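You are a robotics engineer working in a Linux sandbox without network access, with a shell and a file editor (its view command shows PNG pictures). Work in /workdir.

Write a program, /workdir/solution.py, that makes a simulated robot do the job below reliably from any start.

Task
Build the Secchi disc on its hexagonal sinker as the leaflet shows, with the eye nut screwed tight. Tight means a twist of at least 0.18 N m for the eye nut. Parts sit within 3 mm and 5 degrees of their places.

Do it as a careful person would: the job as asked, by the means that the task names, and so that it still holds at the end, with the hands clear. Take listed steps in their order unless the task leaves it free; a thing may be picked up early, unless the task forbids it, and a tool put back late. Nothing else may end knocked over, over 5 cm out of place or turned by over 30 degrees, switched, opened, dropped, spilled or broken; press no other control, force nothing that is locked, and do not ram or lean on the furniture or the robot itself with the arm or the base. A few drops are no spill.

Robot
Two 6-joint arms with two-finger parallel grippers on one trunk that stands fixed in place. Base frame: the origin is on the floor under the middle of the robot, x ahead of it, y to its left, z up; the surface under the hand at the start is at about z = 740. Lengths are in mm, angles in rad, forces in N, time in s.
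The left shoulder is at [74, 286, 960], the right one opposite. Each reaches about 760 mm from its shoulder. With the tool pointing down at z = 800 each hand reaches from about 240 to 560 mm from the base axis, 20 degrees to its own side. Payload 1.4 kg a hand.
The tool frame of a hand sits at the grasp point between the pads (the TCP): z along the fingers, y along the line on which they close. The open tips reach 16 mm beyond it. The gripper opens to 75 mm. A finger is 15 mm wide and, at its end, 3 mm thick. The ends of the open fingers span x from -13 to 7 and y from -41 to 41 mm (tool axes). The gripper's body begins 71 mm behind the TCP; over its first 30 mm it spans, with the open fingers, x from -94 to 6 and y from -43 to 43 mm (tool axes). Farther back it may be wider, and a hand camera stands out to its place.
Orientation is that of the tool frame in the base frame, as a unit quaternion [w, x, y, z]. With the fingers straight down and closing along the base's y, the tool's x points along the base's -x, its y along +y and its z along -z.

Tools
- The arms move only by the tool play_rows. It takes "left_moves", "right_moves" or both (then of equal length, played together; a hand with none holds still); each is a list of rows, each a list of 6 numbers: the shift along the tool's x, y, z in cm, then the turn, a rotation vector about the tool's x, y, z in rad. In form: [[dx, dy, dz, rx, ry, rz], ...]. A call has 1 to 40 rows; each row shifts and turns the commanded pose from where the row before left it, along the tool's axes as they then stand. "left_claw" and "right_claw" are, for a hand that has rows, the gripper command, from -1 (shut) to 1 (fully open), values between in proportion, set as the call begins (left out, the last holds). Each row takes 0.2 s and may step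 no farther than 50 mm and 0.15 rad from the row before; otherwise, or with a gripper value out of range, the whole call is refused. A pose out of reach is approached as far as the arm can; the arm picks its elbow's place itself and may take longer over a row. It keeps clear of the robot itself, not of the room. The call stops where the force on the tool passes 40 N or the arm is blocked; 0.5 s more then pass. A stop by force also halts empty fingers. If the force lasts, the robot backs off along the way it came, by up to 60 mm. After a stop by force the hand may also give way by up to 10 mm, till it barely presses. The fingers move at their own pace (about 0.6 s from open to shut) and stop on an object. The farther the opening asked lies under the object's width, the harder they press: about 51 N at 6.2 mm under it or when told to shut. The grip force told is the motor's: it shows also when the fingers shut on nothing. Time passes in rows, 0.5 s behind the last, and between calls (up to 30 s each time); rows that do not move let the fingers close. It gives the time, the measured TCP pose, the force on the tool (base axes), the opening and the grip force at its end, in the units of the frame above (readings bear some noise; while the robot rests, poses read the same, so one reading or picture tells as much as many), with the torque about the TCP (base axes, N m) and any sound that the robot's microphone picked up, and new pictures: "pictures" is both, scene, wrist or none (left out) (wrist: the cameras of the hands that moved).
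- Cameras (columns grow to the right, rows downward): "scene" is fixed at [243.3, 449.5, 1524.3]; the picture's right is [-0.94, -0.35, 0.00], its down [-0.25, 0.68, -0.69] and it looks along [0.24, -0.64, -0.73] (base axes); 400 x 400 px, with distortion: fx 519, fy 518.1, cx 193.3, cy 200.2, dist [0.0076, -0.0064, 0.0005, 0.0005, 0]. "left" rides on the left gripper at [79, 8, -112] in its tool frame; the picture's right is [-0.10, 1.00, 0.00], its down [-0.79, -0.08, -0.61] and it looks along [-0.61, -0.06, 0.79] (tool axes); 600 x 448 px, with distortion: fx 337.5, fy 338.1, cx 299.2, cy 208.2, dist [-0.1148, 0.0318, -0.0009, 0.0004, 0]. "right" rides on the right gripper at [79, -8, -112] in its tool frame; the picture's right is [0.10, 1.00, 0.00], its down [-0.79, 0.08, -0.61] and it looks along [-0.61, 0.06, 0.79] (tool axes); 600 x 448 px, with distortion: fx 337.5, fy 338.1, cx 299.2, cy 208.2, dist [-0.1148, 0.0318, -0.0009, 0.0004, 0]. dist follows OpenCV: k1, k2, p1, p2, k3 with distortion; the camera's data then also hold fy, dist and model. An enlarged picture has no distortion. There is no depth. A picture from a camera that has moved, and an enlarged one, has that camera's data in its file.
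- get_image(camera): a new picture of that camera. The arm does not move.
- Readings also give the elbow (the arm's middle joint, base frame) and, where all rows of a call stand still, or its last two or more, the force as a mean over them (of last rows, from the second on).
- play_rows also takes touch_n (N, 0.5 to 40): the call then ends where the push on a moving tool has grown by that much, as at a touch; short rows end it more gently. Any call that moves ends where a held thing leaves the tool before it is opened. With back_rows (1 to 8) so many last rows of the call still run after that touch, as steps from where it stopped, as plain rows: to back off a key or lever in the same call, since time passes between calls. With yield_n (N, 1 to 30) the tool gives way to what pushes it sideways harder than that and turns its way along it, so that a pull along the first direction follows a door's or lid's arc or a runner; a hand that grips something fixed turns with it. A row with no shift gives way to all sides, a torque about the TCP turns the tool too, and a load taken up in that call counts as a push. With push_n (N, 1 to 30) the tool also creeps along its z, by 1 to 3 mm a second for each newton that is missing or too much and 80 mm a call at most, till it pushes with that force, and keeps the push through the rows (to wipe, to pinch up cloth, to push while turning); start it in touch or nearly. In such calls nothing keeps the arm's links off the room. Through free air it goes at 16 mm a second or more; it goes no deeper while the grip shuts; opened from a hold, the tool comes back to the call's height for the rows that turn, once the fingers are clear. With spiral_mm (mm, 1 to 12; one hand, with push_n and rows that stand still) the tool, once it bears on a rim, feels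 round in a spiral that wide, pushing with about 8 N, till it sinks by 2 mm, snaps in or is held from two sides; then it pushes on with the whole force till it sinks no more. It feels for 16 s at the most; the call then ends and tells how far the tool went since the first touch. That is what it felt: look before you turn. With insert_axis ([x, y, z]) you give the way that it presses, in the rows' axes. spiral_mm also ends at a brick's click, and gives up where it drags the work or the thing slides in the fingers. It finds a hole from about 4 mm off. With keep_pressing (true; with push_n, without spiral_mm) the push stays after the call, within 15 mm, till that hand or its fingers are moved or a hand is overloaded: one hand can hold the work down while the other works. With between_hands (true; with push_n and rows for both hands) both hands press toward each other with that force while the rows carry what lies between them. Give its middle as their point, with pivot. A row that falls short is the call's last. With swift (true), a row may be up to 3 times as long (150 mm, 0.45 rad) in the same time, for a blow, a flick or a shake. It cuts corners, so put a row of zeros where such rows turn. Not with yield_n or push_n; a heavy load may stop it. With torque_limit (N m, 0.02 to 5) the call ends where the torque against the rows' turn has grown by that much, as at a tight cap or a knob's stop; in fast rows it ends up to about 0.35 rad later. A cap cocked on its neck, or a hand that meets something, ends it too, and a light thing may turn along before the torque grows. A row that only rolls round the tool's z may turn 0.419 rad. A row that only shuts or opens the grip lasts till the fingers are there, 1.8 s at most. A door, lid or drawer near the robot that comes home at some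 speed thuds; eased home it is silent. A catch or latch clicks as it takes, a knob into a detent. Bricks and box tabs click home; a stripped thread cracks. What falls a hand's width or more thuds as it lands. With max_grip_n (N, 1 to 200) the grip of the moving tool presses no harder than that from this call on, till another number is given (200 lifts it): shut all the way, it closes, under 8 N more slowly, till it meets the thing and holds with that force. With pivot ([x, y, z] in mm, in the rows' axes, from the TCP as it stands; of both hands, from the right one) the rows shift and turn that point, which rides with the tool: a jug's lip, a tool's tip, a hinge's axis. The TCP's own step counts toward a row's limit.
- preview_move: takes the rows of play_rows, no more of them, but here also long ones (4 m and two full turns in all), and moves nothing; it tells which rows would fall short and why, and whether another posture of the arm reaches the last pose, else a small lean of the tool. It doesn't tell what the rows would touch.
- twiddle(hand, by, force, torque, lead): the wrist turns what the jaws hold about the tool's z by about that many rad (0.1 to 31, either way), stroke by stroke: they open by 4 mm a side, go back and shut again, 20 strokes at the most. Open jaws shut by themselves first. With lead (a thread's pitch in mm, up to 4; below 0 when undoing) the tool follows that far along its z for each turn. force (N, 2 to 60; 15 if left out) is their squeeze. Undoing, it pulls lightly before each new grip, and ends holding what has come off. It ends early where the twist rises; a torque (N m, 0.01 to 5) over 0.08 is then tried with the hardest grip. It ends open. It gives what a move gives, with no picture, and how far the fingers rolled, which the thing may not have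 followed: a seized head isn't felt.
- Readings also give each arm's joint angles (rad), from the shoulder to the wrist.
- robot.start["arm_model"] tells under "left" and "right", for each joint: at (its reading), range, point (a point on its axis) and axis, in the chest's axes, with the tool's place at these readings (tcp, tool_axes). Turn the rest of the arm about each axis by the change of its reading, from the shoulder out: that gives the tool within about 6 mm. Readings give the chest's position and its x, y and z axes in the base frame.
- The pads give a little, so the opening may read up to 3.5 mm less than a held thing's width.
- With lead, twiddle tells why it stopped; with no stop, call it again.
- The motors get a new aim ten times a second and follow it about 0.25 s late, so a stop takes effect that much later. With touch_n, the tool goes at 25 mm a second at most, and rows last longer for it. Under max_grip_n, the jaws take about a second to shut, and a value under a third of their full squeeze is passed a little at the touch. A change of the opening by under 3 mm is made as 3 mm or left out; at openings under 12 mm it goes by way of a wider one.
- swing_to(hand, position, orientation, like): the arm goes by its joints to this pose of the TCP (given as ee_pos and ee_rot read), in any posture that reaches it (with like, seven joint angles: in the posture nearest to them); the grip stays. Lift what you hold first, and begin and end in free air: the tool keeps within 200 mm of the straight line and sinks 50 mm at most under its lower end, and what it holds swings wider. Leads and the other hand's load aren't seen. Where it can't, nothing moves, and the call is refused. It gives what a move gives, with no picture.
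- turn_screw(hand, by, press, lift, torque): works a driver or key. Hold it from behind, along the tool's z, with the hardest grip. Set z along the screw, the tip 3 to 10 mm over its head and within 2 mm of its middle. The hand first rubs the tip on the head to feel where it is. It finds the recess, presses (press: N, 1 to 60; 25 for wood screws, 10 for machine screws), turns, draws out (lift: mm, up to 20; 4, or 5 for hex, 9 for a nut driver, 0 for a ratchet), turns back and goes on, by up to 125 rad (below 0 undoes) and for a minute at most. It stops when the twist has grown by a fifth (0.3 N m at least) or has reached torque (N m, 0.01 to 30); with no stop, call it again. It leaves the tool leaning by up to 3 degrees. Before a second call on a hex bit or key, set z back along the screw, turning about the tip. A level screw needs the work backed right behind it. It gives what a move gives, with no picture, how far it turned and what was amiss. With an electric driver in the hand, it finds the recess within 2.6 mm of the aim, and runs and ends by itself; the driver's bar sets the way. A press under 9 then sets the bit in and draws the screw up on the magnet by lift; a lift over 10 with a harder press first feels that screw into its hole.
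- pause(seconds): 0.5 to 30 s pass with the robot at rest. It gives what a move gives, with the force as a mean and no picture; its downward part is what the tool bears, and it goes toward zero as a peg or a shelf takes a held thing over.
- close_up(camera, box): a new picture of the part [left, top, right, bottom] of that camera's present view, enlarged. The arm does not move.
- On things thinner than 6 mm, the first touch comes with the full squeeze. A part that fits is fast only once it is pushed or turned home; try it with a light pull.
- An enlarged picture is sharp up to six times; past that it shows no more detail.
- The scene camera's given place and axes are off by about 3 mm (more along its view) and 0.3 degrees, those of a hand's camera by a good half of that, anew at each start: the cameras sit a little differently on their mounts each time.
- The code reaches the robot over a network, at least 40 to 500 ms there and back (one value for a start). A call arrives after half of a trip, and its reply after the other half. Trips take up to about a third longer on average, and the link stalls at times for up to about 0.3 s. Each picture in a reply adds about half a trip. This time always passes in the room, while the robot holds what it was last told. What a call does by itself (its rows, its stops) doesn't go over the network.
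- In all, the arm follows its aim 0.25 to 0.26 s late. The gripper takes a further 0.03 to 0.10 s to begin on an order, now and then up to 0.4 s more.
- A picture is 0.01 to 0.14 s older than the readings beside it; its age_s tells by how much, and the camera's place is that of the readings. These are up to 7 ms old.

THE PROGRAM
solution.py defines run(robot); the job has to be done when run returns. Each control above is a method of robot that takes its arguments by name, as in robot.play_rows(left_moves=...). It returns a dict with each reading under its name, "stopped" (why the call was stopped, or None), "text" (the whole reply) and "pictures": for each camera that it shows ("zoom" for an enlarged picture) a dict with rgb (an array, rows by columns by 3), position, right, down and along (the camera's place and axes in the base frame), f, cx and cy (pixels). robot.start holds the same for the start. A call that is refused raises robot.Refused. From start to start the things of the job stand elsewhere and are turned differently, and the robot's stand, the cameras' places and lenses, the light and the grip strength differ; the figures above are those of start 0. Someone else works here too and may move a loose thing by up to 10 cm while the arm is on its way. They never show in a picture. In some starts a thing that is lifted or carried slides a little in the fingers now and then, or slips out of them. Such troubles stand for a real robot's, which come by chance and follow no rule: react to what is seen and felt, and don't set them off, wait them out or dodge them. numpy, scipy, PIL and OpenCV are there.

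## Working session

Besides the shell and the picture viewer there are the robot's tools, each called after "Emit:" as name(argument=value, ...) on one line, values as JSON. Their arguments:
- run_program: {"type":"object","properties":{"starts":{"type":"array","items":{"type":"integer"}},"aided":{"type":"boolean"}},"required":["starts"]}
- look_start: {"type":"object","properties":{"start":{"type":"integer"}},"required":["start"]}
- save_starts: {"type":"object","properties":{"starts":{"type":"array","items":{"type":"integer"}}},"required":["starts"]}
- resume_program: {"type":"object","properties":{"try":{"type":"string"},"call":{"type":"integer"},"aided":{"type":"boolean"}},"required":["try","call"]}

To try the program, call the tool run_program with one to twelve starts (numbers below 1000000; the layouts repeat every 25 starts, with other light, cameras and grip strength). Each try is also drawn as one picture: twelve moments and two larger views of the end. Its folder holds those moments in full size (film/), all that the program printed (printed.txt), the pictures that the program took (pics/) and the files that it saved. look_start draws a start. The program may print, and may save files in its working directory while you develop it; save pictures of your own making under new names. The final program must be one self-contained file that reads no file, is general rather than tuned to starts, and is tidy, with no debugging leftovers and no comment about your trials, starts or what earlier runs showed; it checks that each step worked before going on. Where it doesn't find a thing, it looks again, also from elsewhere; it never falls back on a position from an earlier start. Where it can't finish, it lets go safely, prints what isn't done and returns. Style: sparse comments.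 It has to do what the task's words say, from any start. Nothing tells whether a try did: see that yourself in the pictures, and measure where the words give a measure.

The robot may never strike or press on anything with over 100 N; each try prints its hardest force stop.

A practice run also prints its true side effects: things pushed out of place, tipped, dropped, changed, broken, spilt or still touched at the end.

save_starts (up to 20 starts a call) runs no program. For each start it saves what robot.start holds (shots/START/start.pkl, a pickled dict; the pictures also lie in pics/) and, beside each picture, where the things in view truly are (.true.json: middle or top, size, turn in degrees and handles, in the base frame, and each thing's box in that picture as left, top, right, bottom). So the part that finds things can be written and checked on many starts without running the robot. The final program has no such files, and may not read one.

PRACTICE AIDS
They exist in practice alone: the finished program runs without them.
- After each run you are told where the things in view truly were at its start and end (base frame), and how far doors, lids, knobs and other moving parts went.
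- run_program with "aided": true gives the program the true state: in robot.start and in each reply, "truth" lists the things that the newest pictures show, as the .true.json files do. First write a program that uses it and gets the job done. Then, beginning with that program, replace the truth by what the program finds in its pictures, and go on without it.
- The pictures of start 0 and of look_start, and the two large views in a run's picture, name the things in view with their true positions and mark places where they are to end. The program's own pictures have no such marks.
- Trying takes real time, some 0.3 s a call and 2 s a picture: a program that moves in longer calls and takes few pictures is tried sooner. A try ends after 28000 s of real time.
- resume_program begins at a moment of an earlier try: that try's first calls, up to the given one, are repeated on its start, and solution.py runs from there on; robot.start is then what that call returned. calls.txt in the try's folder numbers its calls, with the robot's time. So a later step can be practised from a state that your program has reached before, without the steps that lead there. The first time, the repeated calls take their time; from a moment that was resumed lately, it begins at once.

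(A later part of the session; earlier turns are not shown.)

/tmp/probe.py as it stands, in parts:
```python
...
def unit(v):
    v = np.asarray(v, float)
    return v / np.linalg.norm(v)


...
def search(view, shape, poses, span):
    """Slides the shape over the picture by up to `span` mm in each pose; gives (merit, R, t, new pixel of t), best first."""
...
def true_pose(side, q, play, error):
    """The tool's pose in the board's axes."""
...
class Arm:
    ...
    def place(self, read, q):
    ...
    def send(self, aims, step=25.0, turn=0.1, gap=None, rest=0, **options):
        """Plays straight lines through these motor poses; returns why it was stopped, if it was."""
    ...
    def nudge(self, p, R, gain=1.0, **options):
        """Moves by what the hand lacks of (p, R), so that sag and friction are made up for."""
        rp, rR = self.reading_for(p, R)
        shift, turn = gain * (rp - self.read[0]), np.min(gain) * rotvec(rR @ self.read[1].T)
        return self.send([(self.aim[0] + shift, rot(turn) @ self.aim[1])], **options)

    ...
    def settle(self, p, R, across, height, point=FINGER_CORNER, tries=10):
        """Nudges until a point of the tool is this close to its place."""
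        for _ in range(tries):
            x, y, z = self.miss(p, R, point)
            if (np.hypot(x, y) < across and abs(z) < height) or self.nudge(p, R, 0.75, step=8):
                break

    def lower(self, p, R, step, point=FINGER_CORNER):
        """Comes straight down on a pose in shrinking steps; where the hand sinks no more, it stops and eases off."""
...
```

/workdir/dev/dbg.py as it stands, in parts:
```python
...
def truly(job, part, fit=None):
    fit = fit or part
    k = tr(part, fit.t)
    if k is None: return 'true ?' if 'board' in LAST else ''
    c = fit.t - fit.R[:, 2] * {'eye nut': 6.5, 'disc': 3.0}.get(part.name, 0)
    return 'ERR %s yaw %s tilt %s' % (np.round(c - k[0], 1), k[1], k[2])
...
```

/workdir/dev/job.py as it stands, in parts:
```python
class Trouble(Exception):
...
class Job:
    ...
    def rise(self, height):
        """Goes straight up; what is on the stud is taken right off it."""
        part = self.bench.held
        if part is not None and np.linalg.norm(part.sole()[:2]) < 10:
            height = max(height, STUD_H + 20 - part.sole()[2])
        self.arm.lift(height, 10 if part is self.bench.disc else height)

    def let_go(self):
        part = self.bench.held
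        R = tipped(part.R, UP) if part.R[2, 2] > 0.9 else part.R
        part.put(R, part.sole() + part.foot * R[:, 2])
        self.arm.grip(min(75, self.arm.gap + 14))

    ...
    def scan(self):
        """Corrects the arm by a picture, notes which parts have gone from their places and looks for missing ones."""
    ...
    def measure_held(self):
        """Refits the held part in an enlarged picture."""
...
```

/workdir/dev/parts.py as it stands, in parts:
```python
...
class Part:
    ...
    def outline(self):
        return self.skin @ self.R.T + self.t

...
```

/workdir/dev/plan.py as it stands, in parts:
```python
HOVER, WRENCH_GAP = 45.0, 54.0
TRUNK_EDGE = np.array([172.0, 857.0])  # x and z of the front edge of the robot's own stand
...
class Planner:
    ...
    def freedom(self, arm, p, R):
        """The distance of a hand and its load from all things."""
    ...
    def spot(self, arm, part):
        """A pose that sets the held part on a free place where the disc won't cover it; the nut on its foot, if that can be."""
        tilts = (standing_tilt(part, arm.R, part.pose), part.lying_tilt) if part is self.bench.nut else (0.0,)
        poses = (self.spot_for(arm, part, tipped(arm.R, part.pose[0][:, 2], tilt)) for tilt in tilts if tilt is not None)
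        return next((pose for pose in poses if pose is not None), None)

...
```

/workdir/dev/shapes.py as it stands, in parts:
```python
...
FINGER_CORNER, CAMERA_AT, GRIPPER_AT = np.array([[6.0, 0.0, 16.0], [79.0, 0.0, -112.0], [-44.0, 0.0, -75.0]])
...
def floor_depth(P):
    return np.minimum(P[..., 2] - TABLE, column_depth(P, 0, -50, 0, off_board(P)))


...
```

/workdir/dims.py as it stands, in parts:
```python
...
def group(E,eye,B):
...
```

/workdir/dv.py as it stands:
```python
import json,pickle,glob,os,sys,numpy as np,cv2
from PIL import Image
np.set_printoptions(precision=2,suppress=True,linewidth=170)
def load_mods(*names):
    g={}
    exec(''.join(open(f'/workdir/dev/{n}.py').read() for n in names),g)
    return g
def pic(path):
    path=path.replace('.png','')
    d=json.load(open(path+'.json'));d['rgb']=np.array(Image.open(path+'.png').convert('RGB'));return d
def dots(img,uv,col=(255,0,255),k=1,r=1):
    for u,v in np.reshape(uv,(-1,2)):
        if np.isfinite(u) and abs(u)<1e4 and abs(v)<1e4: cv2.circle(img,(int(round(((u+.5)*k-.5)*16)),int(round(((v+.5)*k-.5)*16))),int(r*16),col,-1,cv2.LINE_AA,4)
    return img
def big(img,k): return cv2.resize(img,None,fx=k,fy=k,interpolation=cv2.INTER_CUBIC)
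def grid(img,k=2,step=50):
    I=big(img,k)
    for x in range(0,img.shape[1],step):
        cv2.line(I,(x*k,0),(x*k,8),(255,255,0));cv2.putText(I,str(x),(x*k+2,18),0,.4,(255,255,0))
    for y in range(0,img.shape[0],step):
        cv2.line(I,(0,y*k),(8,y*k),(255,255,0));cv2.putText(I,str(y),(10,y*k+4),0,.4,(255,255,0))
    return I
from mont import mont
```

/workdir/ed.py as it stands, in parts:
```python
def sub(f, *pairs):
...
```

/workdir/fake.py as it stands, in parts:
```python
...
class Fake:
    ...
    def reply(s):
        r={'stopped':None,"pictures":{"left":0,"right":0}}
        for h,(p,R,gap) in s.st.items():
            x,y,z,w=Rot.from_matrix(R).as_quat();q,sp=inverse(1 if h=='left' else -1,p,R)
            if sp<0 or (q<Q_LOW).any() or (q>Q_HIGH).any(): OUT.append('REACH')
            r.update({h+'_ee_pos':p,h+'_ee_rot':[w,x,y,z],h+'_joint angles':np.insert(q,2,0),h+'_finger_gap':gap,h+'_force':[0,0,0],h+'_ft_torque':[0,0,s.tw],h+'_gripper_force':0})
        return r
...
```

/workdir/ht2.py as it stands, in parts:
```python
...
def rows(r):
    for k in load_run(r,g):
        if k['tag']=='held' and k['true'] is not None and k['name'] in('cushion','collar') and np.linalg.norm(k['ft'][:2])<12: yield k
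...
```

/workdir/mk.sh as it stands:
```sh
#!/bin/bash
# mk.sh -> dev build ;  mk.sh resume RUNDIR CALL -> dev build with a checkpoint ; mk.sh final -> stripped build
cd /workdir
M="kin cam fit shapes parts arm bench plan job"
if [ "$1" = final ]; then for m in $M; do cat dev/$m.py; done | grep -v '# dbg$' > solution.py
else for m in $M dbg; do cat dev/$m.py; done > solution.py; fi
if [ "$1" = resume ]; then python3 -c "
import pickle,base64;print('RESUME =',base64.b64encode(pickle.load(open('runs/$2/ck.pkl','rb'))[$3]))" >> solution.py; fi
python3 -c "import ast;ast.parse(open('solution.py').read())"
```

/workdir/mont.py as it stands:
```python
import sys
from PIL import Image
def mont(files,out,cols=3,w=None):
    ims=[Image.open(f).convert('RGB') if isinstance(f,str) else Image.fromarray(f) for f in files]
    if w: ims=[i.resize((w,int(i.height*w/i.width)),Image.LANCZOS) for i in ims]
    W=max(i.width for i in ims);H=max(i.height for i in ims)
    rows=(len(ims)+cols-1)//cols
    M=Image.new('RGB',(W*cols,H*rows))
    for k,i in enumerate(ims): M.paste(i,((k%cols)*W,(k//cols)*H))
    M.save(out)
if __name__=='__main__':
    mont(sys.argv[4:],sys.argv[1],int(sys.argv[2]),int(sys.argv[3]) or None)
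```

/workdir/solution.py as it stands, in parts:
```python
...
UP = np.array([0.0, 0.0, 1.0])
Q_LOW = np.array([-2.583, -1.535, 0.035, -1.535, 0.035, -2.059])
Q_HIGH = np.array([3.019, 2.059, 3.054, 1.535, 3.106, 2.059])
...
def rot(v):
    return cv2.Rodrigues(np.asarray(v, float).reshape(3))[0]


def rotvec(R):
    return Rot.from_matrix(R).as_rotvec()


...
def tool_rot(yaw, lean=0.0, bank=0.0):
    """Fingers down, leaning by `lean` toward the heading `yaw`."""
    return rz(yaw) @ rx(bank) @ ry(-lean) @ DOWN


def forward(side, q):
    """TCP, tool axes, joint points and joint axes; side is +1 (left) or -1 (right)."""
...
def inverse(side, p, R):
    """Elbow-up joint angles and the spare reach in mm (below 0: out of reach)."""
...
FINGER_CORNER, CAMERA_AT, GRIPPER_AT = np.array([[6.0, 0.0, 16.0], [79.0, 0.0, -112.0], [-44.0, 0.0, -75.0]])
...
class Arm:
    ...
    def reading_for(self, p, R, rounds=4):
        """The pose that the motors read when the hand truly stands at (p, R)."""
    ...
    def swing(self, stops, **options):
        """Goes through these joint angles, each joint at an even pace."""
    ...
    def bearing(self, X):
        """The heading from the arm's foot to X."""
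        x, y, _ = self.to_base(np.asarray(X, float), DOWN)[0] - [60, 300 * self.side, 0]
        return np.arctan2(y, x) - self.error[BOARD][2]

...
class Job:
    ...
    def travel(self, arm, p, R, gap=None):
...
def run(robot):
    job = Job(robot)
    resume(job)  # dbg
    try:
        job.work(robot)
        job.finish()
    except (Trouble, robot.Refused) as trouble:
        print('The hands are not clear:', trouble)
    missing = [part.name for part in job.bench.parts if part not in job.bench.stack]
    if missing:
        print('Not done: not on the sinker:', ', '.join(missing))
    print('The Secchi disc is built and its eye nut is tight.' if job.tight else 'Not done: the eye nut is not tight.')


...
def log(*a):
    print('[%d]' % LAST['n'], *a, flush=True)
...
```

```bash
cd /workdir && grep -n STEP runs/024_start142/printed.txt | cut -c1-70 && sed -n 219,234p runs/024_start142/printed.txt | cut -c1-170 && cat > dev/exp.py <<'EOF'


def preview(arm, p, R):
    rows, (p0, R0) = [], arm.aim
    p, R = arm.reading_for(p, R)
    v = rotvec(R0.T @ R); n = 8
    rows += [np.r_[(p - p0) @ R0 @ rot(v * i / n) / (10 * n), v / n].tolist() for i in range(n)]
    r = arm.robot.preview_move(**{arm.name + '_moves': rows})
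    q, spare = inverse(arm.side, p, R)
    log('PV', p, 'cam', p + R @ CAMERA_AT, 'q', q, round(spare), '::', r['text'][:330].replace('\n', ' '))
def work(self, robot):
    arm = self.arms[0]
    p = np.array([-194.2, -198.5, 54.46]); b = arm.bearing(p)
    log(arm.p, arm.q)
    for lean, h, dz in ((.75, -1.07, 0), (.6, -1.07, 0), (.5, -1.07, 0), (.38, -1.07, 0), (.75, -1.07, -45), (.75, -.8, 0), (.75, -1.3, 0)):
        preview(arm, p + dz * UP, tool_rot(b + h, lean))
    self.travel(arm, p, tool_rot(b - 1.07, .75), 49.5)
    log(arm.reply['text'][:900])
    log(arm.p, arm.q, arm.read[0] + arm.read[1] @ CAMERA_AT)
    raise SystemExit
Job.work = work
EOF
./mk.sh resume 024_start142 285 && cat dev/exp.py >> solution.py
```

```text
20:[21] STEP [] board [492.0, -20.0, 757.0] -90.0 cpu 7
58:[70] STEP ['cushion'] board [492.0, -20.0, 757.0] -90.0 cpu 9
103:[132] STEP ['cushion', 'disc'] board [492.0, -20.0, 757.0] -90.0 c
146:[185] STEP ['cushion', 'disc', 'cushion'] board [492.0, -20.0, 757
163:[201] STEP ['cushion', 'disc', 'cushion'] board [492.0, -20.0, 757
200:[255] STEP ['cushion', 'disc', 'cushion', 'collar'] board [492.0, 
229:[285] STEP ['cushion', 'disc', 'cushion', 'collar'] board [492.0, 
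255:[305] STEP ['cushion', 'disc', 'cushion', 'collar'] board [492.0, 
281:[324] STEP ['cushion', 'disc', 'cushion', 'collar'] board [492.0, 
309:[357] STEP ['cushion', 'disc', 'cushion', 'collar'] board [492.0, 
345:[403] STEP ['cushion', 'disc', 'cushion', 'collar', 'eye nut'] boa
460:[559] STEP ['cushion', 'disc', 'cushion', 'collar'] board [492.0, 
461:[559] STEP ['cushion', 'disc', 'cushion', 'collar', 'eye nut'] boa
[274] travel right [-190.83 -205.41   40.75] 30.0 1
[276] cal right 0 0.0 [-0.03 -0.02  0.05] [1.01 0.52 0.19] [1.12 1.12 0.89] 0.56 86.18138687715602
[276] cal right 1 0.0 [-0.03 -0.02  0.05] [1.   0.52 0.2 ] [1.12 1.12 0.89] 0.56 86.18103168848073
[276] cal right 1 1.0 [ 0.02 -0.04  0.12] [1.08 0.8  0.11] [30.05 30.05  0.89] 0.56 86.80474216128079
[279] down [-189.86 -206.7     2.11] [ 1.48  0.7  -0.63] [0.7 0.8 2.2] 0.3 33.1
[280] down [-189.41 -206.94   -3.49] [1.39 0.42 0.02] [0.  0.8 0.4] 0.0 32.9
[281] down [-190.96 -207.07   -5.66] [2.8  0.54 0.26] [-1.6  0.4  0.2] 0.0 33.1
[281] aside eye nut [-191.46 -204.91   -0.43] [-0.31  0.92 -0.24] [-1.42  0.07  0.53] ERR [-1.5 -0.9  0.1] yaw -162.0 tilt 102
[284] cal right 0 0.0 [ 0.   -0.05  0.04] [ 0.42 -0.6  -0.27] [0.77 0.93 0.57] 0.7 84.61480486258394
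[285] measure eye nut 0.84 114 [-190.15 -203.95   -1.13] [-0.28  0.93 -0.24] -161.8 ERR [-0.3  0.  -0.6] yaw -162.0 tilt 104
[285] STEP ['cushion', 'disc', 'cushion', 'collar'] board [492.0, -20.0, 757.0] -90.0 cpu 16
[285] grasp eye nut right 21.5 [-194.2  -198.5     9.46] -1.09 0.75 49.5
[285] travel right [-194.2  -198.5    54.46] 19.6 1
[288] cal right 0 0.0 [-0.06 -0.03 -0.03] [ 0.04 -1.32 -0.07] [0.96 1.19 0.8 ] 0.62 62.390720068224155
[289] measure eye nut 0.88 113 [-189.8  -204.14   -0.44] [-0.3   0.93 -0.22] -160.7 ERR [ 0.2 -0.2 -0. ] yaw -162.0 tilt 104
[289] grasp eye nut right 22.5 [-194.03 -198.83    9.85] -1.06 0.75 49.5
```

Emit:
resume_program(try="024_start142", call=285, aided=true)

```text
start 142: the program ran to its end; ended at 341 s after 9 calls; force stops 0; side effects: none; picture: runs/026_start142/film.png
truly, at the start (base frame, mm): rubber cushion middle [482.0, -1.0, 752.0], turned 74.0 degrees; rubber cushion middle [384.0, 56.0, 751.0], turned 55.0 degrees; quartered disc middle [492.0, 140.0, 774.0], turned -90.0 degrees; brass collar middle [544.0, -310.0, 744.0], turned 96.0 degrees; eye nut middle [388.0, -290.0, 752.0], turned 124.0 degrees; hexagonal sinker middle [492.0, -70.0, 791.0], turned -90.0 degrees; green work board middle [492.0, -20.0, 757.0], turned -90.0 degrees; clipboard middle [550.0, 750.0, 859.0], turned -90.0 degrees
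truly, at the end (base frame, mm): rubber cushion middle [491.0, -70.0, 782.0], turned 27.0 degrees; rubber cushion middle [493.0, -70.0, 810.0], turned 80.0 degrees; quartered disc middle [491.0, -70.0, 796.0], turned -89.0 degrees; brass collar middle [492.0, -71.0, 818.0], turned -169.0 degrees; eye nut middle [304.0, -280.0, 749.0], turned -162.0 degrees; hexagonal sinker middle [492.0, -70.0, 791.0], turned -90.0 degrees; green work board middle [492.0, -20.0, 757.0], turned -90.0 degrees
dy; short by 0.0 mm and 0.105 rad; another posture of the arm reaches the last pose)
[287] PV [ 298.96 -270.01  800.13] cam [ 225.65 -165.46  849.93] q [0.35 0.09 2.55 0.35 2.14 1.25] 308 :: right hand would fall short: row 5, 6, 7, 8 (row 5: the arm would meet the robot's body; short by 0.0 mm and 0.105 rad; another posture of the arm reaches the last pose)
[288] PV [ 298.69 -269.67  800.2 ] cam [ 229.03 -169.59  862.79] q [0.28 0.09 2.53 0.38 2.03 1.19] 302 :: every row is in reach
[289] PV [ 298.42 -269.21  800.42] cam [ 234.07 -175.89  877.47] q [0.2  0.11 2.48 0.42 1.91 1.12] 292 :: every row is in reach
[290] PV [ 299.36 -270.24  755.02] cam [ 221.97 -161.08  784.66] q [0.46 0.32 2.63 0.07 2.3  1.35] 325 :: right hand would fall short: row 4, 5, 6, 7, 8 (row 4: the arm would meet the robot's body; short by 3.0 mm and 0.175 rad; another posture of the arm reaches the last pose)
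[291] PV [ 299.87 -270.05  799.21] cam [ 196.29 -185.75  830.03] q [0.42 0.01 2.74 0.03 2.22 0.97] 352 :: right hand would fall short: row 5, 6, 7, 8 (row 5: the arm would meet the robot's body; short by 1.0 mm and 0.314 rad; another posture of the arm reaches the last pose)
[292] PV [ 299.07 -270.66  801.24] cam [ 248.6  -146.49  829.87] q [0.46 0.22 2.44 0.57 2.31 1.66] 282 :: right hand would fall short: row 4, 5, 6, 7, 8 (row 4: the arm would meet the robot's body; short by 0.0 mm and 0.157 rad; another posture of the arm reaches the last pose)
[292] travel right [-194.2  -198.5    54.46] 19.6 1
[294] time: 340.9
left_ee_pos: [249.7, 430.9, 980.0]
left_ee_rot: [-0.001, 0.001, 1.0, 0.001]
left_force: [0.5, 0.1, -0.3]
left_ft_torque: [0.0, 0.02, 0.07]
left_finger_gap: 75.0
left_gripper_force: 0.0
left_joint angles: [-0.51, -0.016, 0.0, 1.841, 1.316, 1.573, -0.511]
left_elbow: [74.1, 307.8, 1224.0]
right_ee_pos: [270.2, -276.7, 795.2]
right_ee_rot: [0.15, 0.114, 0.966, -0.174]
right_force: [0.6, -1.1, 0.1]
right_ft_torque: [-0.03, 0.03, 0.03]
right_finger_gap: 46.9
right_gripper_force: 0.0
right_joint angles: [0.356, 0.112, 0.0, 2.555, 0.356, 2.021, 0.565]
right_elbow: [106.0, -283.1, 1222.1]
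right hand out of reach, approached as far as the arm can: row 1 (row 1: the arm would meet the robot's body; short by 2.0 mm and 0.052 rad)
right joints allow a turn about the tool's z of: [0.0, -2.443]
chest position: [-0.1, 0.0, 959.9]
chest axes: [[1.0, 0.0, 0.0], [0.0, 1.0, 0.0], [0.0, 0.0, 1.0
[294] [-222.45 -205.14   48.34] [0.35 0.11 2.56 0.36 2.02 0.56] [ 168.77 -221.88  869.31]
```

```bash
cd /workdir && head -30 body.py; echo ....; head -40 body3.py; ls runs | grep -v -E "^(015|016|019|020|024)"| tr '\n' ' '
```

```text
from dv import *
import re
g=load_mods('kin');globals().update(g)
D=pickle.load(open('runs/023_start100/probe.pkl','rb'))
OK=[];BAD=[];EDGE=[]
for s,qs,t,k in D:
    m=re.search(r'short: row ([\d, ]+)',t)
    bad=[int(x) for x in m.group(1).replace(',',' ').split()] if m else []
    first=bad[0]-1 if bad else len(qs)
    OK+=[(s,q) for q in qs[:first]]
    if bad:
        BAD.append((s,qs[first]));EDGE.append((s,(qs[first]+qs[first-1])/2))
def pts(s,q):
    p,R,P,A=forward(s,q)
    X=np.array([P[2],P[3],P[4],p+R@[79,0,-112],p+R@[-44,0,-80],p]);X[:,1]*=s
    return X
if __name__=='__main__':
    for s,q in sorted(EDGE,key=lambda e:e[1][0])[::2]:
        print(s,q,*[np.rint(x).astype(int) for x in pts(s,q)])
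....
from body import *
from scipy.optimize import least_squares
names=['upper2','elbow','fore1','fore2','fore3','wrist','knuckle','motor','grip','rail+','rail-','back','cam','tcp']
def allpts(s,q):
    p,R,P,A=forward(s,q)
    X=np.array([P[1]*.3+P[2]*.7]+[P[2]*(1-k)+P[3]*k for k in(0,.25,.5,.75,1)]+[P[4],p+R@[-44,0,-120],p+R@[-44,0,-75],p+R@[-44,45,-80],p+R@[-44,-45,-80],p+R@[-80,0,-80],p+R@[79,8*s,-112],p]);X[:,1]*=s
    return X
O=[]
for s,qs,t,k in D:
    m=re.search(r'short: row (\d+)',t);n=int(m.group(1))-1 if m else len(qs)
    O+=[(s,qs[n-1]),(s,qs[max(0,n-4)])]
XO=np.array([allpts(*e) for e in O]);XB=np.array([allpts(*e) for e in BAD]);XE=np.array([allpts(*e) for e in EDGE])
XO=XO[XO[:,5:,0].min(1)<330];print(len(XO))
def box(X,hx,hy,z0,z1,rr):
    a=np.stack([X[...,0]-hx+rr,np.abs(X[...,1])-hy+rr,np.abs(X[...,2]-(z0+z1)/2)-(z1-z0)/2+rr],-1)
    return np.linalg.norm(np.maximum(a,0),axis=-1)+np.minimum(a.max(-1),0)-rr

def clear(X,w):
    d=box(X,w[0],w[1],0,w[2],0)-w[3:]
    return d.min(-1),d.argmin(-1)
def res(w):
    return np.r_[np.minimum(clear(XO,w)[0],0)/3,np.maximum(clear(XB,w)[0],0)/3,clear(XE,w)[0]/10,(w[3:]-50)/25]
best=None
rng=np.random.default_rng(0)
for it in range(8):
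    w=np.r_[rng.uniform(100,170),rng.uniform(250,400),rng.uniform(800,950),np.full(14,50.)]
    r=least_squares(res,w,loss='soft_l1',max_nfev=40,diff_step=1e-3)
    if best is None or r.cost<best.cost: best=r;print(round(r.cost),r.x.round(),flush=True)
w=best.x;e,i=clear(XE,w);print(np.sort(e).round(),[(names[k],int((i==k).sum())) for k in range(14) if (i==k).any()]);print(np.sort(clear(XO,w)[0])[:20].round())
for k in np.argsort(-e)[:4]: print(e[k].round(),EDGE[k],XE[k][[1,5,6,8,12]].round())
002_start1 004_start7 005_start7 006_start7 007_start32 007_start57 007_start7 008_start1 008_start7 009_start24 010_start24 011_start24 011_start49 012_start24 013_start24 014_start24 017_start124 018_start124 018_start125 021_start128 022_start128 023_start100 025_start142 026_start142 
```

```bash
cd /workdir && cat > dev/exp.py <<'EOF'


def work(self, robot):
    import re
    out = []
    rng = np.random.default_rng(1)
    for arm in self.arms:
        arm.swing([inverse(arm.side, np.array([420., 300 * arm.side, 960]), tool_rot(0, 0.4))[0]], rest=2)
        for it in range(260):
            y, z, lean, h = arm.side * rng.uniform(-80, 430), rng.uniform(780, 1120), rng.uniform(0, 0.85), rng.uniform(-1.2, 1.2)
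            R = tool_rot(np.arctan2(y - 300 * arm.side, 300) + h, lean)
            poses = [(np.array([x, y, z]) - R @ CAMERA_AT, R) for x in np.linspace(310, 110, 34)]
            qs = [inverse(arm.side, *k) for k in poses]
            if qs[0][1] < 10 or (np.minimum(qs[0][0] - Q_LOW, Q_HIGH - qs[0][0]) < 0.05).any() or poses[0][0][2] < 745:
                continue
            q0 = inverse(arm.side, *arm.aim)[0]
            poses = [forward(arm.side, q0 + (qs[0][0] - q0) * k)[:2] for k in np.linspace(0, 1, 7)[1:-1]] + poses
            rows, (p0, R0) = [], arm.aim
            for p, R in poses:
                rows.append(np.r_[(p - p0) @ R0 / 10, rotvec(R0.T @ R)].tolist()); p0, R0 = p, R
            try:
                t = robot.preview_move(**{arm.name + '_moves': rows})['text']
            except robot.Refused as e:
                t = 'REF ' + str(e)
            out.append((arm.side, poses, t))
        arm.swing([arm.home], rest=2)
    pickle.dump(out, open('probe.pkl', 'wb'))
    print(len(out))
    raise SystemExit
Job.work = work
EOF
./mk.sh && cat dev/exp.py >> solution.py && sed -i 's/^def run(robot):\n    if RESUME/&/' solution.py && python3 - <<'EOF'
s=open('/workdir/solution.py').read()
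s=s.replace("    job = Job(robot)\n","    job = Job(robot)\n    for a in job.arms: a.swing([a.home], gap=75)\n",1)
open('/workdir/solution.py','w').write(s)
EOF
```

```text
(no output)
```

Emit:
run_program(starts=[100], aided=true)

```text
start 100: the program ran to its end; ended at 68 s after 435 calls; force stops 0; side effects: none; picture: runs/027_start100/film.png
truly, at the start (base frame, mm): rubber cushion middle [433.0, -44.0, 752.0], turned -78.0 degrees; rubber cushion middle [453.0, -218.0, 752.0], turned 125.0 degrees; quartered disc middle [492.0, 90.0, 774.0], turned -90.0 degrees; brass collar middle [504.0, -369.0, 744.0], turned 47.0 degrees; eye nut middle [451.0, -282.0, 757.0], turned -130.0 degrees; hexagonal sinker middle [492.0, -120.0, 791.0], turned -90.0 degrees; green work board middle [492.0, -70.0, 757.0], turned -90.0 degrees; clipboard middle [550.0, 700.0, 859.0], turned -90.0 degrees
truly, at the end (base frame, mm): rubber cushion middle [433.0, -44.0, 752.0], turned -78.0 degrees; rubber cushion middle [453.0, -218.0, 752.0], turned 125.0 degrees; quartered disc middle [492.0, 90.0, 774.0], turned -90.0 degrees; brass collar middle [504.0, -369.0, 744.0], turned 47.0 degrees; eye nut middle [451.0, -282.0, 757.0], turned -130.0 degrees; clipboard middle [550.0, 700.0, 859.0], turned -90.0 degrees
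[0] mount right [ 0.54  0.44 -0.7 ] 0.88
[0] mount left [-0.01  1.19  0.11] 0.81
429
```

```bash
cd /workdir && cat > body4.py <<'EOF'
from dv import *
import re, collections
g=load_mods('kin');globals().update(g)
D=pickle.load(open('runs/027_start100/probe.pkl','rb'))
why=collections.Counter(); rows=[]
for s,poses,t in D:
    m=re.search(r'short: row (\d+).*?\(row \d+: (.*?);',t)
    why[m.group(2) if m else t[:40]]+=1
    n=int(m.group(1))-1 if m else None
    rows.append((s,poses,n,m.group(2) if m else ''))
if __name__=='__main__':
    print(why)
    out=[]
    for s,poses,n,w in rows:
        if n is None: p,R=poses[-1]; tag='free'
        elif n<=5: continue
        elif 'body' in w: p,R=poses[n]; tag='BODY'
        else: p,R=poses[n]; tag='lim'
        out.append((tag,(p+R@[79,8*s,-112])*[1,s,1],(p+R@[-44,0,-75])*[1,s,1]))
    for z0 in range(780,1120,30):
        print('z',z0,' '.join('%s(%d,%d,%d)'%({'BODY':'','free':'f','lim':'l'}[t],c[1],c[0],c[2]) for t,c,g in sorted(out,key=lambda o:o[1][1]) if z0<=c[2]<z0+30 and t!='lim'))
EOF
OMP_NUM_THREADS=1 python3 body4.py
```

```text
Counter({'every row is in reach': 247, "the arm would meet the robot's body": 181, 'joint 4 at its end (1 is at the shoulder)': 1})
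z 780 (0,190,789) (4,239,805) (38,263,791) (83,183,792) (164,176,809) (172,177,798) (177,220,806) (195,190,786) (195,181,783) (207,179,789) (221,182,804) (234,185,809) (243,181,787) (348,182,801) (351,181,797) (403,182,786)
z 810 (-50,184,816) (-45,251,833) (-21,233,822) (-17,183,835) (34,179,826) (37,208,812) (43,180,835) (70,202,833) (84,214,820) (107,257,824) (152,182,817) (160,187,834) (163,181,811) (185,227,835) (191,186,823) (196,183,830) (267,182,831) (268,182,834) (269,182,837) (280,183,823) (282,186,824) (306,182,823) (308,182,834) (320,185,817) (365,180,821) (373,184,826) (407,183,832) (422,185,816)
z 840 (-58,177,843) (-52,177,858) (-18,156,866) (-7,251,856) (29,156,869) (48,227,857) (52,181,853) f(60,107,869) (80,139,869) (90,175,857) (96,182,851) (103,179,862) (108,179,852) (111,175,856) (126,177,851) (130,214,853) (146,172,859) (174,190,857) (175,202,850) (181,182,841) (192,181,842) (199,181,842) (203,190,866) (212,145,869) (224,214,850) (225,183,855) (232,208,867) (238,183,850) (238,202,865) (243,171,865) (263,178,863) (279,181,854) (290,183,853) (323,177,865) (330,181,844) (335,184,847) (346,184,860) (357,186,846) (362,176,855) (372,175,862) (406,176,860) (411,181,850) (423,178,860) (429,168,862)
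z 870 f(-63,112,883) (-36,214,886) (-27,159,876) f(-19,111,889) f(14,113,886) f(25,115,887) f(32,110,882) (34,159,890) (39,256,892) (56,151,883) (70,152,886) (75,251,898) (79,112,871) f(98,111,888) f(119,108,887) (119,117,873) f(132,107,899) (139,227,874) (139,245,872) (149,126,881) f(171,105,890) (187,214,885) f(190,112,883) (212,114,888) (246,111,898) (257,119,892) (275,118,881) (293,117,888) (305,183,875) (311,113,894) (319,123,877) (322,118,885) (332,157,893) (337,126,876) (337,139,870) (338,116,896) (350,117,878) (354,117,875) (356,122,892) (364,108,887) (365,119,884) (383,112,872)
z 900 f(-45,110,920) f(-40,113,906) (-33,140,906) (-15,183,902) f(-3,111,917) (15,227,913) (28,126,916) f(30,114,900) f(46,107,917) f(86,113,923) f(109,106,902) f(117,110,926) f(119,113,923) f(125,110,907) f(139,105,905) f(145,111,914) f(156,108,905) (197,184,922) (198,172,905) f(200,112,928) (200,159,907) f(206,111,902) (206,134,912) f(213,114,911) f(223,112,906) f(225,104,926) (233,172,908) (254,165,905) (255,117,909) (260,131,926) (264,133,918) (270,121,926) (274,138,929) (290,177,914) (292,136,921) (304,126,905) (307,133,901) (317,139,924) (333,140,916) (342,114,911) (361,115,927) f(376,102,922) f(377,102,923) f(415,111,903)
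z 930 (-77,160,940) f(-76,117,953) f(-64,112,947) f(-53,114,954) f(-51,108,959) f(-48,108,945) f(-32,109,946) f(-30,115,936) (-7,134,944) f(7,109,930) f(13,113,931) (24,147,942) (36,139,949) f(76,117,939) f(84,112,954) (104,184,948) (104,146,938) f(108,117,955) (109,239,935) f(117,109,942) f(123,109,951) f(124,115,951) f(136,114,956) f(164,108,938) (168,208,932) f(178,117,939) f(178,113,957) (193,147,931) (197,128,936) f(219,111,934) (267,129,938) (288,129,946) (297,143,944) (306,159,930) (334,153,937) (341,135,938) (346,129,933) (352,133,939) f(355,113,953) (356,129,958) f(407,112,936) f(411,112,950) f(432,103,954) f(432,107,940)
z 960 f(-2,109,969) f(0,110,982) f(1,112,966) f(16,109,980) f(24,117,970) f(28,112,970) f(31,117,982) f(32,109,983) f(67,114,967) f(70,116,978) (78,190,960) f(90,115,986) f(134,114,988) f(143,113,975) f(150,116,983) f(193,104,981) (193,114,963) f(196,109,972) f(207,117,980) f(226,117,976) (246,127,979) f(246,103,979) (249,103,977) (254,123,971) (255,133,978) (265,127,984) (282,143,984) (289,129,969) (294,146,975) f(360,111,985) f(391,110,989) f(413,108,982) f(423,102,989)
z 990 f(-59,117,996) f(-29,112,998) f(-24,117,995) f(-1,117,994) f(18,111,993) f(30,110,1000) f(38,116,994) f(65,106,1006) f(90,111,992) f(102,114,1008) f(104,111,998) f(118,105,991) f(136,115,1013) f(146,111,1012) f(149,116,994) f(161,117,1013) f(162,111,1014) f(171,117,1018) f(180,108,1004) f(210,111,1012) f(220,114,990) f(222,107,1001) f(230,103,1000) f(230,117,997) (244,113,993) (252,114,993) (263,109,1008) f(266,103,1015) (292,108,1013) (301,114,1001) (302,123,1004) (307,119,1010) f(308,115,1019) (311,125,998) (321,111,1013) f(328,116,1016) (334,117,994) f(339,114,1008) f(346,105,1011) f(379,110,1003) f(395,102,991) f(398,106,1005) f(420,103,1008)
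z 1020 f(-42,117,1040) f(-37,113,1030) f(-17,107,1029) f(1,109,1023) f(27,117,1044) f(34,108,1049) f(44,117,1039) f(56,109,1028) f(56,117,1022) f(59,108,1039) f(65,117,1032) f(73,116,1027) f(75,108,1045) f(86,109,1032) f(94,114,1046) f(95,113,1048) f(98,117,1034) f(98,117,1029) f(106,108,1036) f(112,113,1038) f(116,107,1021) f(142,117,1043) f(148,117,1022) f(164,116,1031) f(182,116,1046) f(186,115,1042) f(192,105,1047) f(201,114,1043) f(240,117,1044) f(271,113,1049) f(288,104,1036) f(288,106,1025) f(309,106,1028) f(345,105,1043) f(365,104,1029) f(380,107,1029) f(392,106,1042) f(394,103,1045) f(400,108,1024) f(401,114,1049) f(415,103,1026) f(423,112,1043) f(426,102,1026)
z 1050 f(-48,117,1064) f(-19,107,1070) f(-3,110,1054) f(-3,117,1058) f(3,117,1062) f(25,108,1052) f(41,115,1060) f(46,114,1079) f(47,109,1068) f(73,117,1067) f(75,116,1060) f(90,108,1073) f(100,106,1077) f(118,114,1077) f(124,113,1079) f(130,115,1060) f(146,115,1054) f(162,115,1065) f(165,117,1058) f(167,114,1052) f(168,112,1076) f(200,109,1073) f(227,109,1065) f(237,109,1078) f(237,113,1064) f(242,117,1052) f(248,105,1058) f(253,108,1061) f(254,106,1069) f(266,103,1067) f(276,115,1057) f(284,116,1073) f(307,105,1066) f(359,102,1077) f(363,108,1072) f(385,102,1068) f(390,107,1075) f(395,105,1070) f(396,103,1054) f(403,102,1066)
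z 1080 f(12,111,1091) f(35,114,1096) f(46,106,1087) f(101,117,1101) f(102,107,1099) f(129,110,1086) f(153,117,1105) f(162,104,1080) f(174,112,1107) f(179,117,1098) f(181,117,1103) f(183,115,1085) f(203,113,1109) f(206,106,1104) f(209,106,1094) f(232,111,1092) f(237,105,1091) f(249,112,1096) f(267,116,1092) f(269,117,1094) f(283,117,1080) f(301,111,1108) f(308,108,1106) f(325,115,1107) f(327,103,1095) f(334,106,1082) f(338,108,1107) f(349,106,1097) f(353,113,1097) f(358,109,1102) f(361,104,1080) f(367,110,1093) f(374,111,1085) f(398,106,1086) f(404,110,1086) f(408,103,1106) f(415,108,1083) f(434,103,1104)
z 1110 f(29,113,1115) f(100,117,1113) f(123,116,1111) f(123,110,1115) f(159,117,1117) f(191,111,1118) f(194,117,1111) f(230,113,1118) f(246,116,1113) f(290,108,1119) f(330,105,1119) f(392,114,1110) f(419,113,1117)
```

```bash
cd /workdir && cat > body5.py <<'EOF'
from body4 import *
def room(p,R):
    cam,grip=p+R@[79,0,-112],p+R@[-44,0,-75]
    d=lambda X,e: np.linalg.norm(np.maximum(X[::2]-e,0))
    return d(grip,[172,857])-72, d(cam,[150,840])-50, d(cam,[110,970])-60
miss=[];n=0;slack=[]
for s,poses,k,w in rows:
    if k is None or 'body' not in w: continue
    p,R=poses[k]; r=room(p,R); n+=1
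    if min(r)>0:
        q=inverse(s,p,R)[0];P=forward(s,q)[2]
        print(k,np.round(r),'cam',np.rint((p+R@[79,0,-112])*[1,s,1]),'tcp',np.rint(p*[1,s,1]),'wrist',np.rint(P[3]*[1,s,1]),np.rint(P[4]*[1,s,1]),q)
    else: slack.append(min(r))
print(n,np.percentile(slack,[5,25,50,75,95]))
EOF
OMP_NUM_THREADS=1 python3 body5.py
```

```text
26 [35. 75. 13.] cam [183.  79. 961.] tcp [185. -31. 878.] wrist [ 177.   -2. 1121.] [ 184.  -22. 1050.] [ 1.2   0.27  1.92  0.66  1.47 -0.34]
20 [ 4. 21. 49.] cam [219.  49. 857.] tcp [206. -86. 841.] wrist [ 192.   52. 1039.] [215.   8. 985.] [ 1.08  0.3   2.27 -0.17  1.15 -0.42]
27 [32. 37.  7.] cam [177. 196. 923.] tcp [201.  72. 870.] wrist [ 169.  152. 1099.] [ 191.  123. 1034.] [ 0.94 -0.22  2.53  0.32  1.34 -0.38]
27 [22. 62.  7.] cam [177. 103. 948.] tcp [198.  -2. 862.] wrist [ 189.   19. 1105.] [ 197.    1. 1034.] [ 1.14  0.24  2.03  0.61  1.51 -0.22]
22 [ 1.  9. 37.] cam [207. 130. 854.] tcp [215.  -5. 833.] wrist [ 182.  124. 1035.] [210.  84. 980.] [ 0.96  0.09  2.55 -0.23  1.19 -0.4 ]
181 [-53.94 -35.76 -21.99 -16.51  -5.45]
```

```bash
cd /workdir
cat > t.py <<'EOF'
from ed import sub
sub('plan',
("""TRUNK_EDGE = np.array([172.0, 857.0])  # x and z of the front edge of the robot's own stand
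""", """BODY_EDGES = ((GRIPPER_AT, 172, 857, 72), (CAMERA_AT, 150, 840, 50), (CAMERA_AT, 110, 970, 70))  # tool point, x, z, berth
"""),
("""def heading(R):""", '''def body_room(p, R):
    """How far the hand is from the front edges of the robot's own stand and chest, at a pose in the base frame."""
    return min(np.linalg.norm(np.maximum((p + R @ point)[::2] - (x, z), 0)) - berth for point, x, z, berth in BODY_EDGES)


def heading(R):'''),
("""        camera, gripper = p + R @ CAMERA_AT, p + R @ GRIPPER_AT
        if camera[2] < 1000 and camera[0] < 200:
            return -25.0
        trunk = np.linalg.norm(np.maximum(gripper[::2] - TRUNK_EDGE, 0)) - 72
        return min(spare - 10, 250 * (np.minimum(q - Q_LOW, Q_HIGH - q).min() - 0.06), 3 * trunk, 50.0)
""", """        return min(spare - 10, 250 * (np.minimum(q - Q_LOW, Q_HIGH - q).min() - 0.06), 3 * body_room(p, R), 50.0)
"""),
("""                for k in np.linspace(0, 1, int(np.abs(b - a).max() / 0.035) + 2)[1:]:
                    free = min(free, self.freedom(arm, *true_pose(arm.side, a + k * (b - a), 0, arm.error)))
""", """                for q in np.linspace(a, b, int(np.abs(b - a).max() / 0.035) + 2)[1:]:
                    free = min(free, self.freedom(arm, *true_pose(arm.side, q, 0, arm.error)),
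                               body_room(*forward(arm.side, q)[:2]) + 14)
"""))
sub('bench',
("DISC_LEAD = 0.026  # tightening drags the disc round by about this much", "DISC_LEAD = 0.038  # screwing the nut on drags the disc round by about this much"),
("abs(turn) < 0.04", "abs(turn) < 0.035"),
("""        poses = [(rot(a * R[:, 1]) @ part.R, part.t + d * sight) for a in np.arange(-0.75, 0.8, 0.125) for d in (-6, 0, 6)]
""", """        starts = [(part.R, part.t)]
        if part is self.nut and part.hand.gap < 15:
            wire = part.t - R[:, 1] * (R[:, 1] @ (part.t - part.hand.p))
            rolls = [rot(a * unit(np.cross(R[:, 1], part.R[:, 1]) + 1e-6)) for a in (-1.57, -0.8, 0.8, 1.57)]
            starts += [(roll @ part.R, wire + roll @ (part.t - wire)) for roll in rolls]
        poses = [(rot(a * R[:, 1]) @ A, t + d * sight) for A, t in starts for a in np.arange(-0.75, 0.8, 0.125) for d in (-6, 0, 6)]
"""))
sub('arm',
('''        """Nudges until a point of the tool is this close to its place."""
        for _ in range(tries):
            x, y, z = self.miss(p, R, point)
            if (np.hypot(x, y) < across and abs(z) < height) or self.nudge(p, R, 0.75, step=8):
                break
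''', '''        """Nudges until a point of the tool is this close to its place; if something is in the way, it eases off."""
        lag = self.aim[0] - self.read[0]
        for _ in range(tries):
            x, y, z = self.miss(p, R, point)
            if (np.hypot(x, y) < across and abs(z) < height) or self.nudge(p, R, 0.75, step=8):
                break
            if np.linalg.norm(self.aim[0] - self.read[0] - lag) > 18:
                self.send([(self.read[0] + lag, self.aim[1])], step=8)
                break
'''))
sub('job',
("""            if (np.abs(miss - 0.4 * UP) < np.array([1.7, 2.5, 1.7]) + 0.15 * attempt).all():
""", """            if (np.abs(miss - 0.4 * UP) < allowed + 0.15 * attempt).all():
"""),
("""        arm, planned = g.arm, part.t
""", """        arm, planned = g.arm, part.t
        allowed = np.array([1.7, 2.5, 1.7] if g.width > 15 else [3.5, 4.0, 2.5])
"""),
(("    def set_aside(self):", "        self.let_go()\n        self.rise(HOVER)\n        self.scan()"), '''    def carry_to_spot(self):
        """Holds the part over a place that is seen to be free; gives the pose that sets it down there."""
        arm, part = self.arm, self.bench.held
        for _ in range(3):
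            pose = self.plan.spot(arm, part)
            if pose is None:
                self.measure_held()
                raise Trouble('there is no free place for the %s' % part.name)
            self.travel(arm, pose[0] + 30 * UP, pose[1])
            self.scan()
            if self.bench.room(part.outline() - 20 * UP).min() > 5:
                break
        return pose

    def set_aside(self):
        """Sets the held part down; where it stops high over the surface, another place is tried."""
        arm, part = self.arm, self.bench.held
        for last in (False, True):
            p, R = self.carry_to_spot()
            arm.settle(p + 12 * UP, R, 3, 4)
            arm.lower(p, R, 5)
            log('aside', part.name, part.t, part.R[:, 2], arm.p - p, truly(self, part))  # dbg
            if last or floor_depth(part.outline()).min() < 6:
                break
            self.plan.bad_spots.append(part.t)
            self.rise(30)
'''))
EOF
cat ed.py; python3 t.py && sed -n '/def carry_to_spot/,/def move_aside/p' dev/job.py
```

```text
def sub(f, *pairs):
    s=open('/workdir/dev/%s.py'%f).read()
    for a,b in pairs:
        if isinstance(a,tuple):
            i=s.index(a[0]); j=s.index(a[1],i) if a[1] else len(s); s=s[:i]+b+s[j:]
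        else:
            assert s.count(a)==1,(f,a,s.count(a)); s=s.replace(a,b)
    open('/workdir/dev/%s.py'%f,'w').write(s)
    def carry_to_spot(self):
        """Holds the part over a place that is seen to be free; gives the pose that sets it down there."""
        arm, part = self.arm, self.bench.held
        for _ in range(3):
            pose = self.plan.spot(arm, part)
            if pose is None:
                self.measure_held()
                raise Trouble('there is no free place for the %s' % part.name)
            self.travel(arm, pose[0] + 30 * UP, pose[1])
            self.scan()
            if self.bench.room(part.outline() - 20 * UP).min() > 5:
                break
        return pose

    def set_aside(self):
        """Sets the held part down; where it stops high over the surface, another place is tried."""
        arm, part = self.arm, self.bench.held
        for last in (False, True):
            p, R = self.carry_to_spot()
            arm.settle(p + 12 * UP, R, 3, 4)
            arm.lower(p, R, 5)
            log('aside', part.name, part.t, part.R[:, 2], arm.p - p, truly(self, part))  # dbg
            if last or floor_depth(part.outline()).min() < 6:
                break
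            self.plan.bad_spots.append(part.t)
            self.rise(30)
        self.let_go()
        self.rise(HOVER)
        self.scan()
        if part.t is not None:
            self.measure(part)

    def move_aside(self, part):
```

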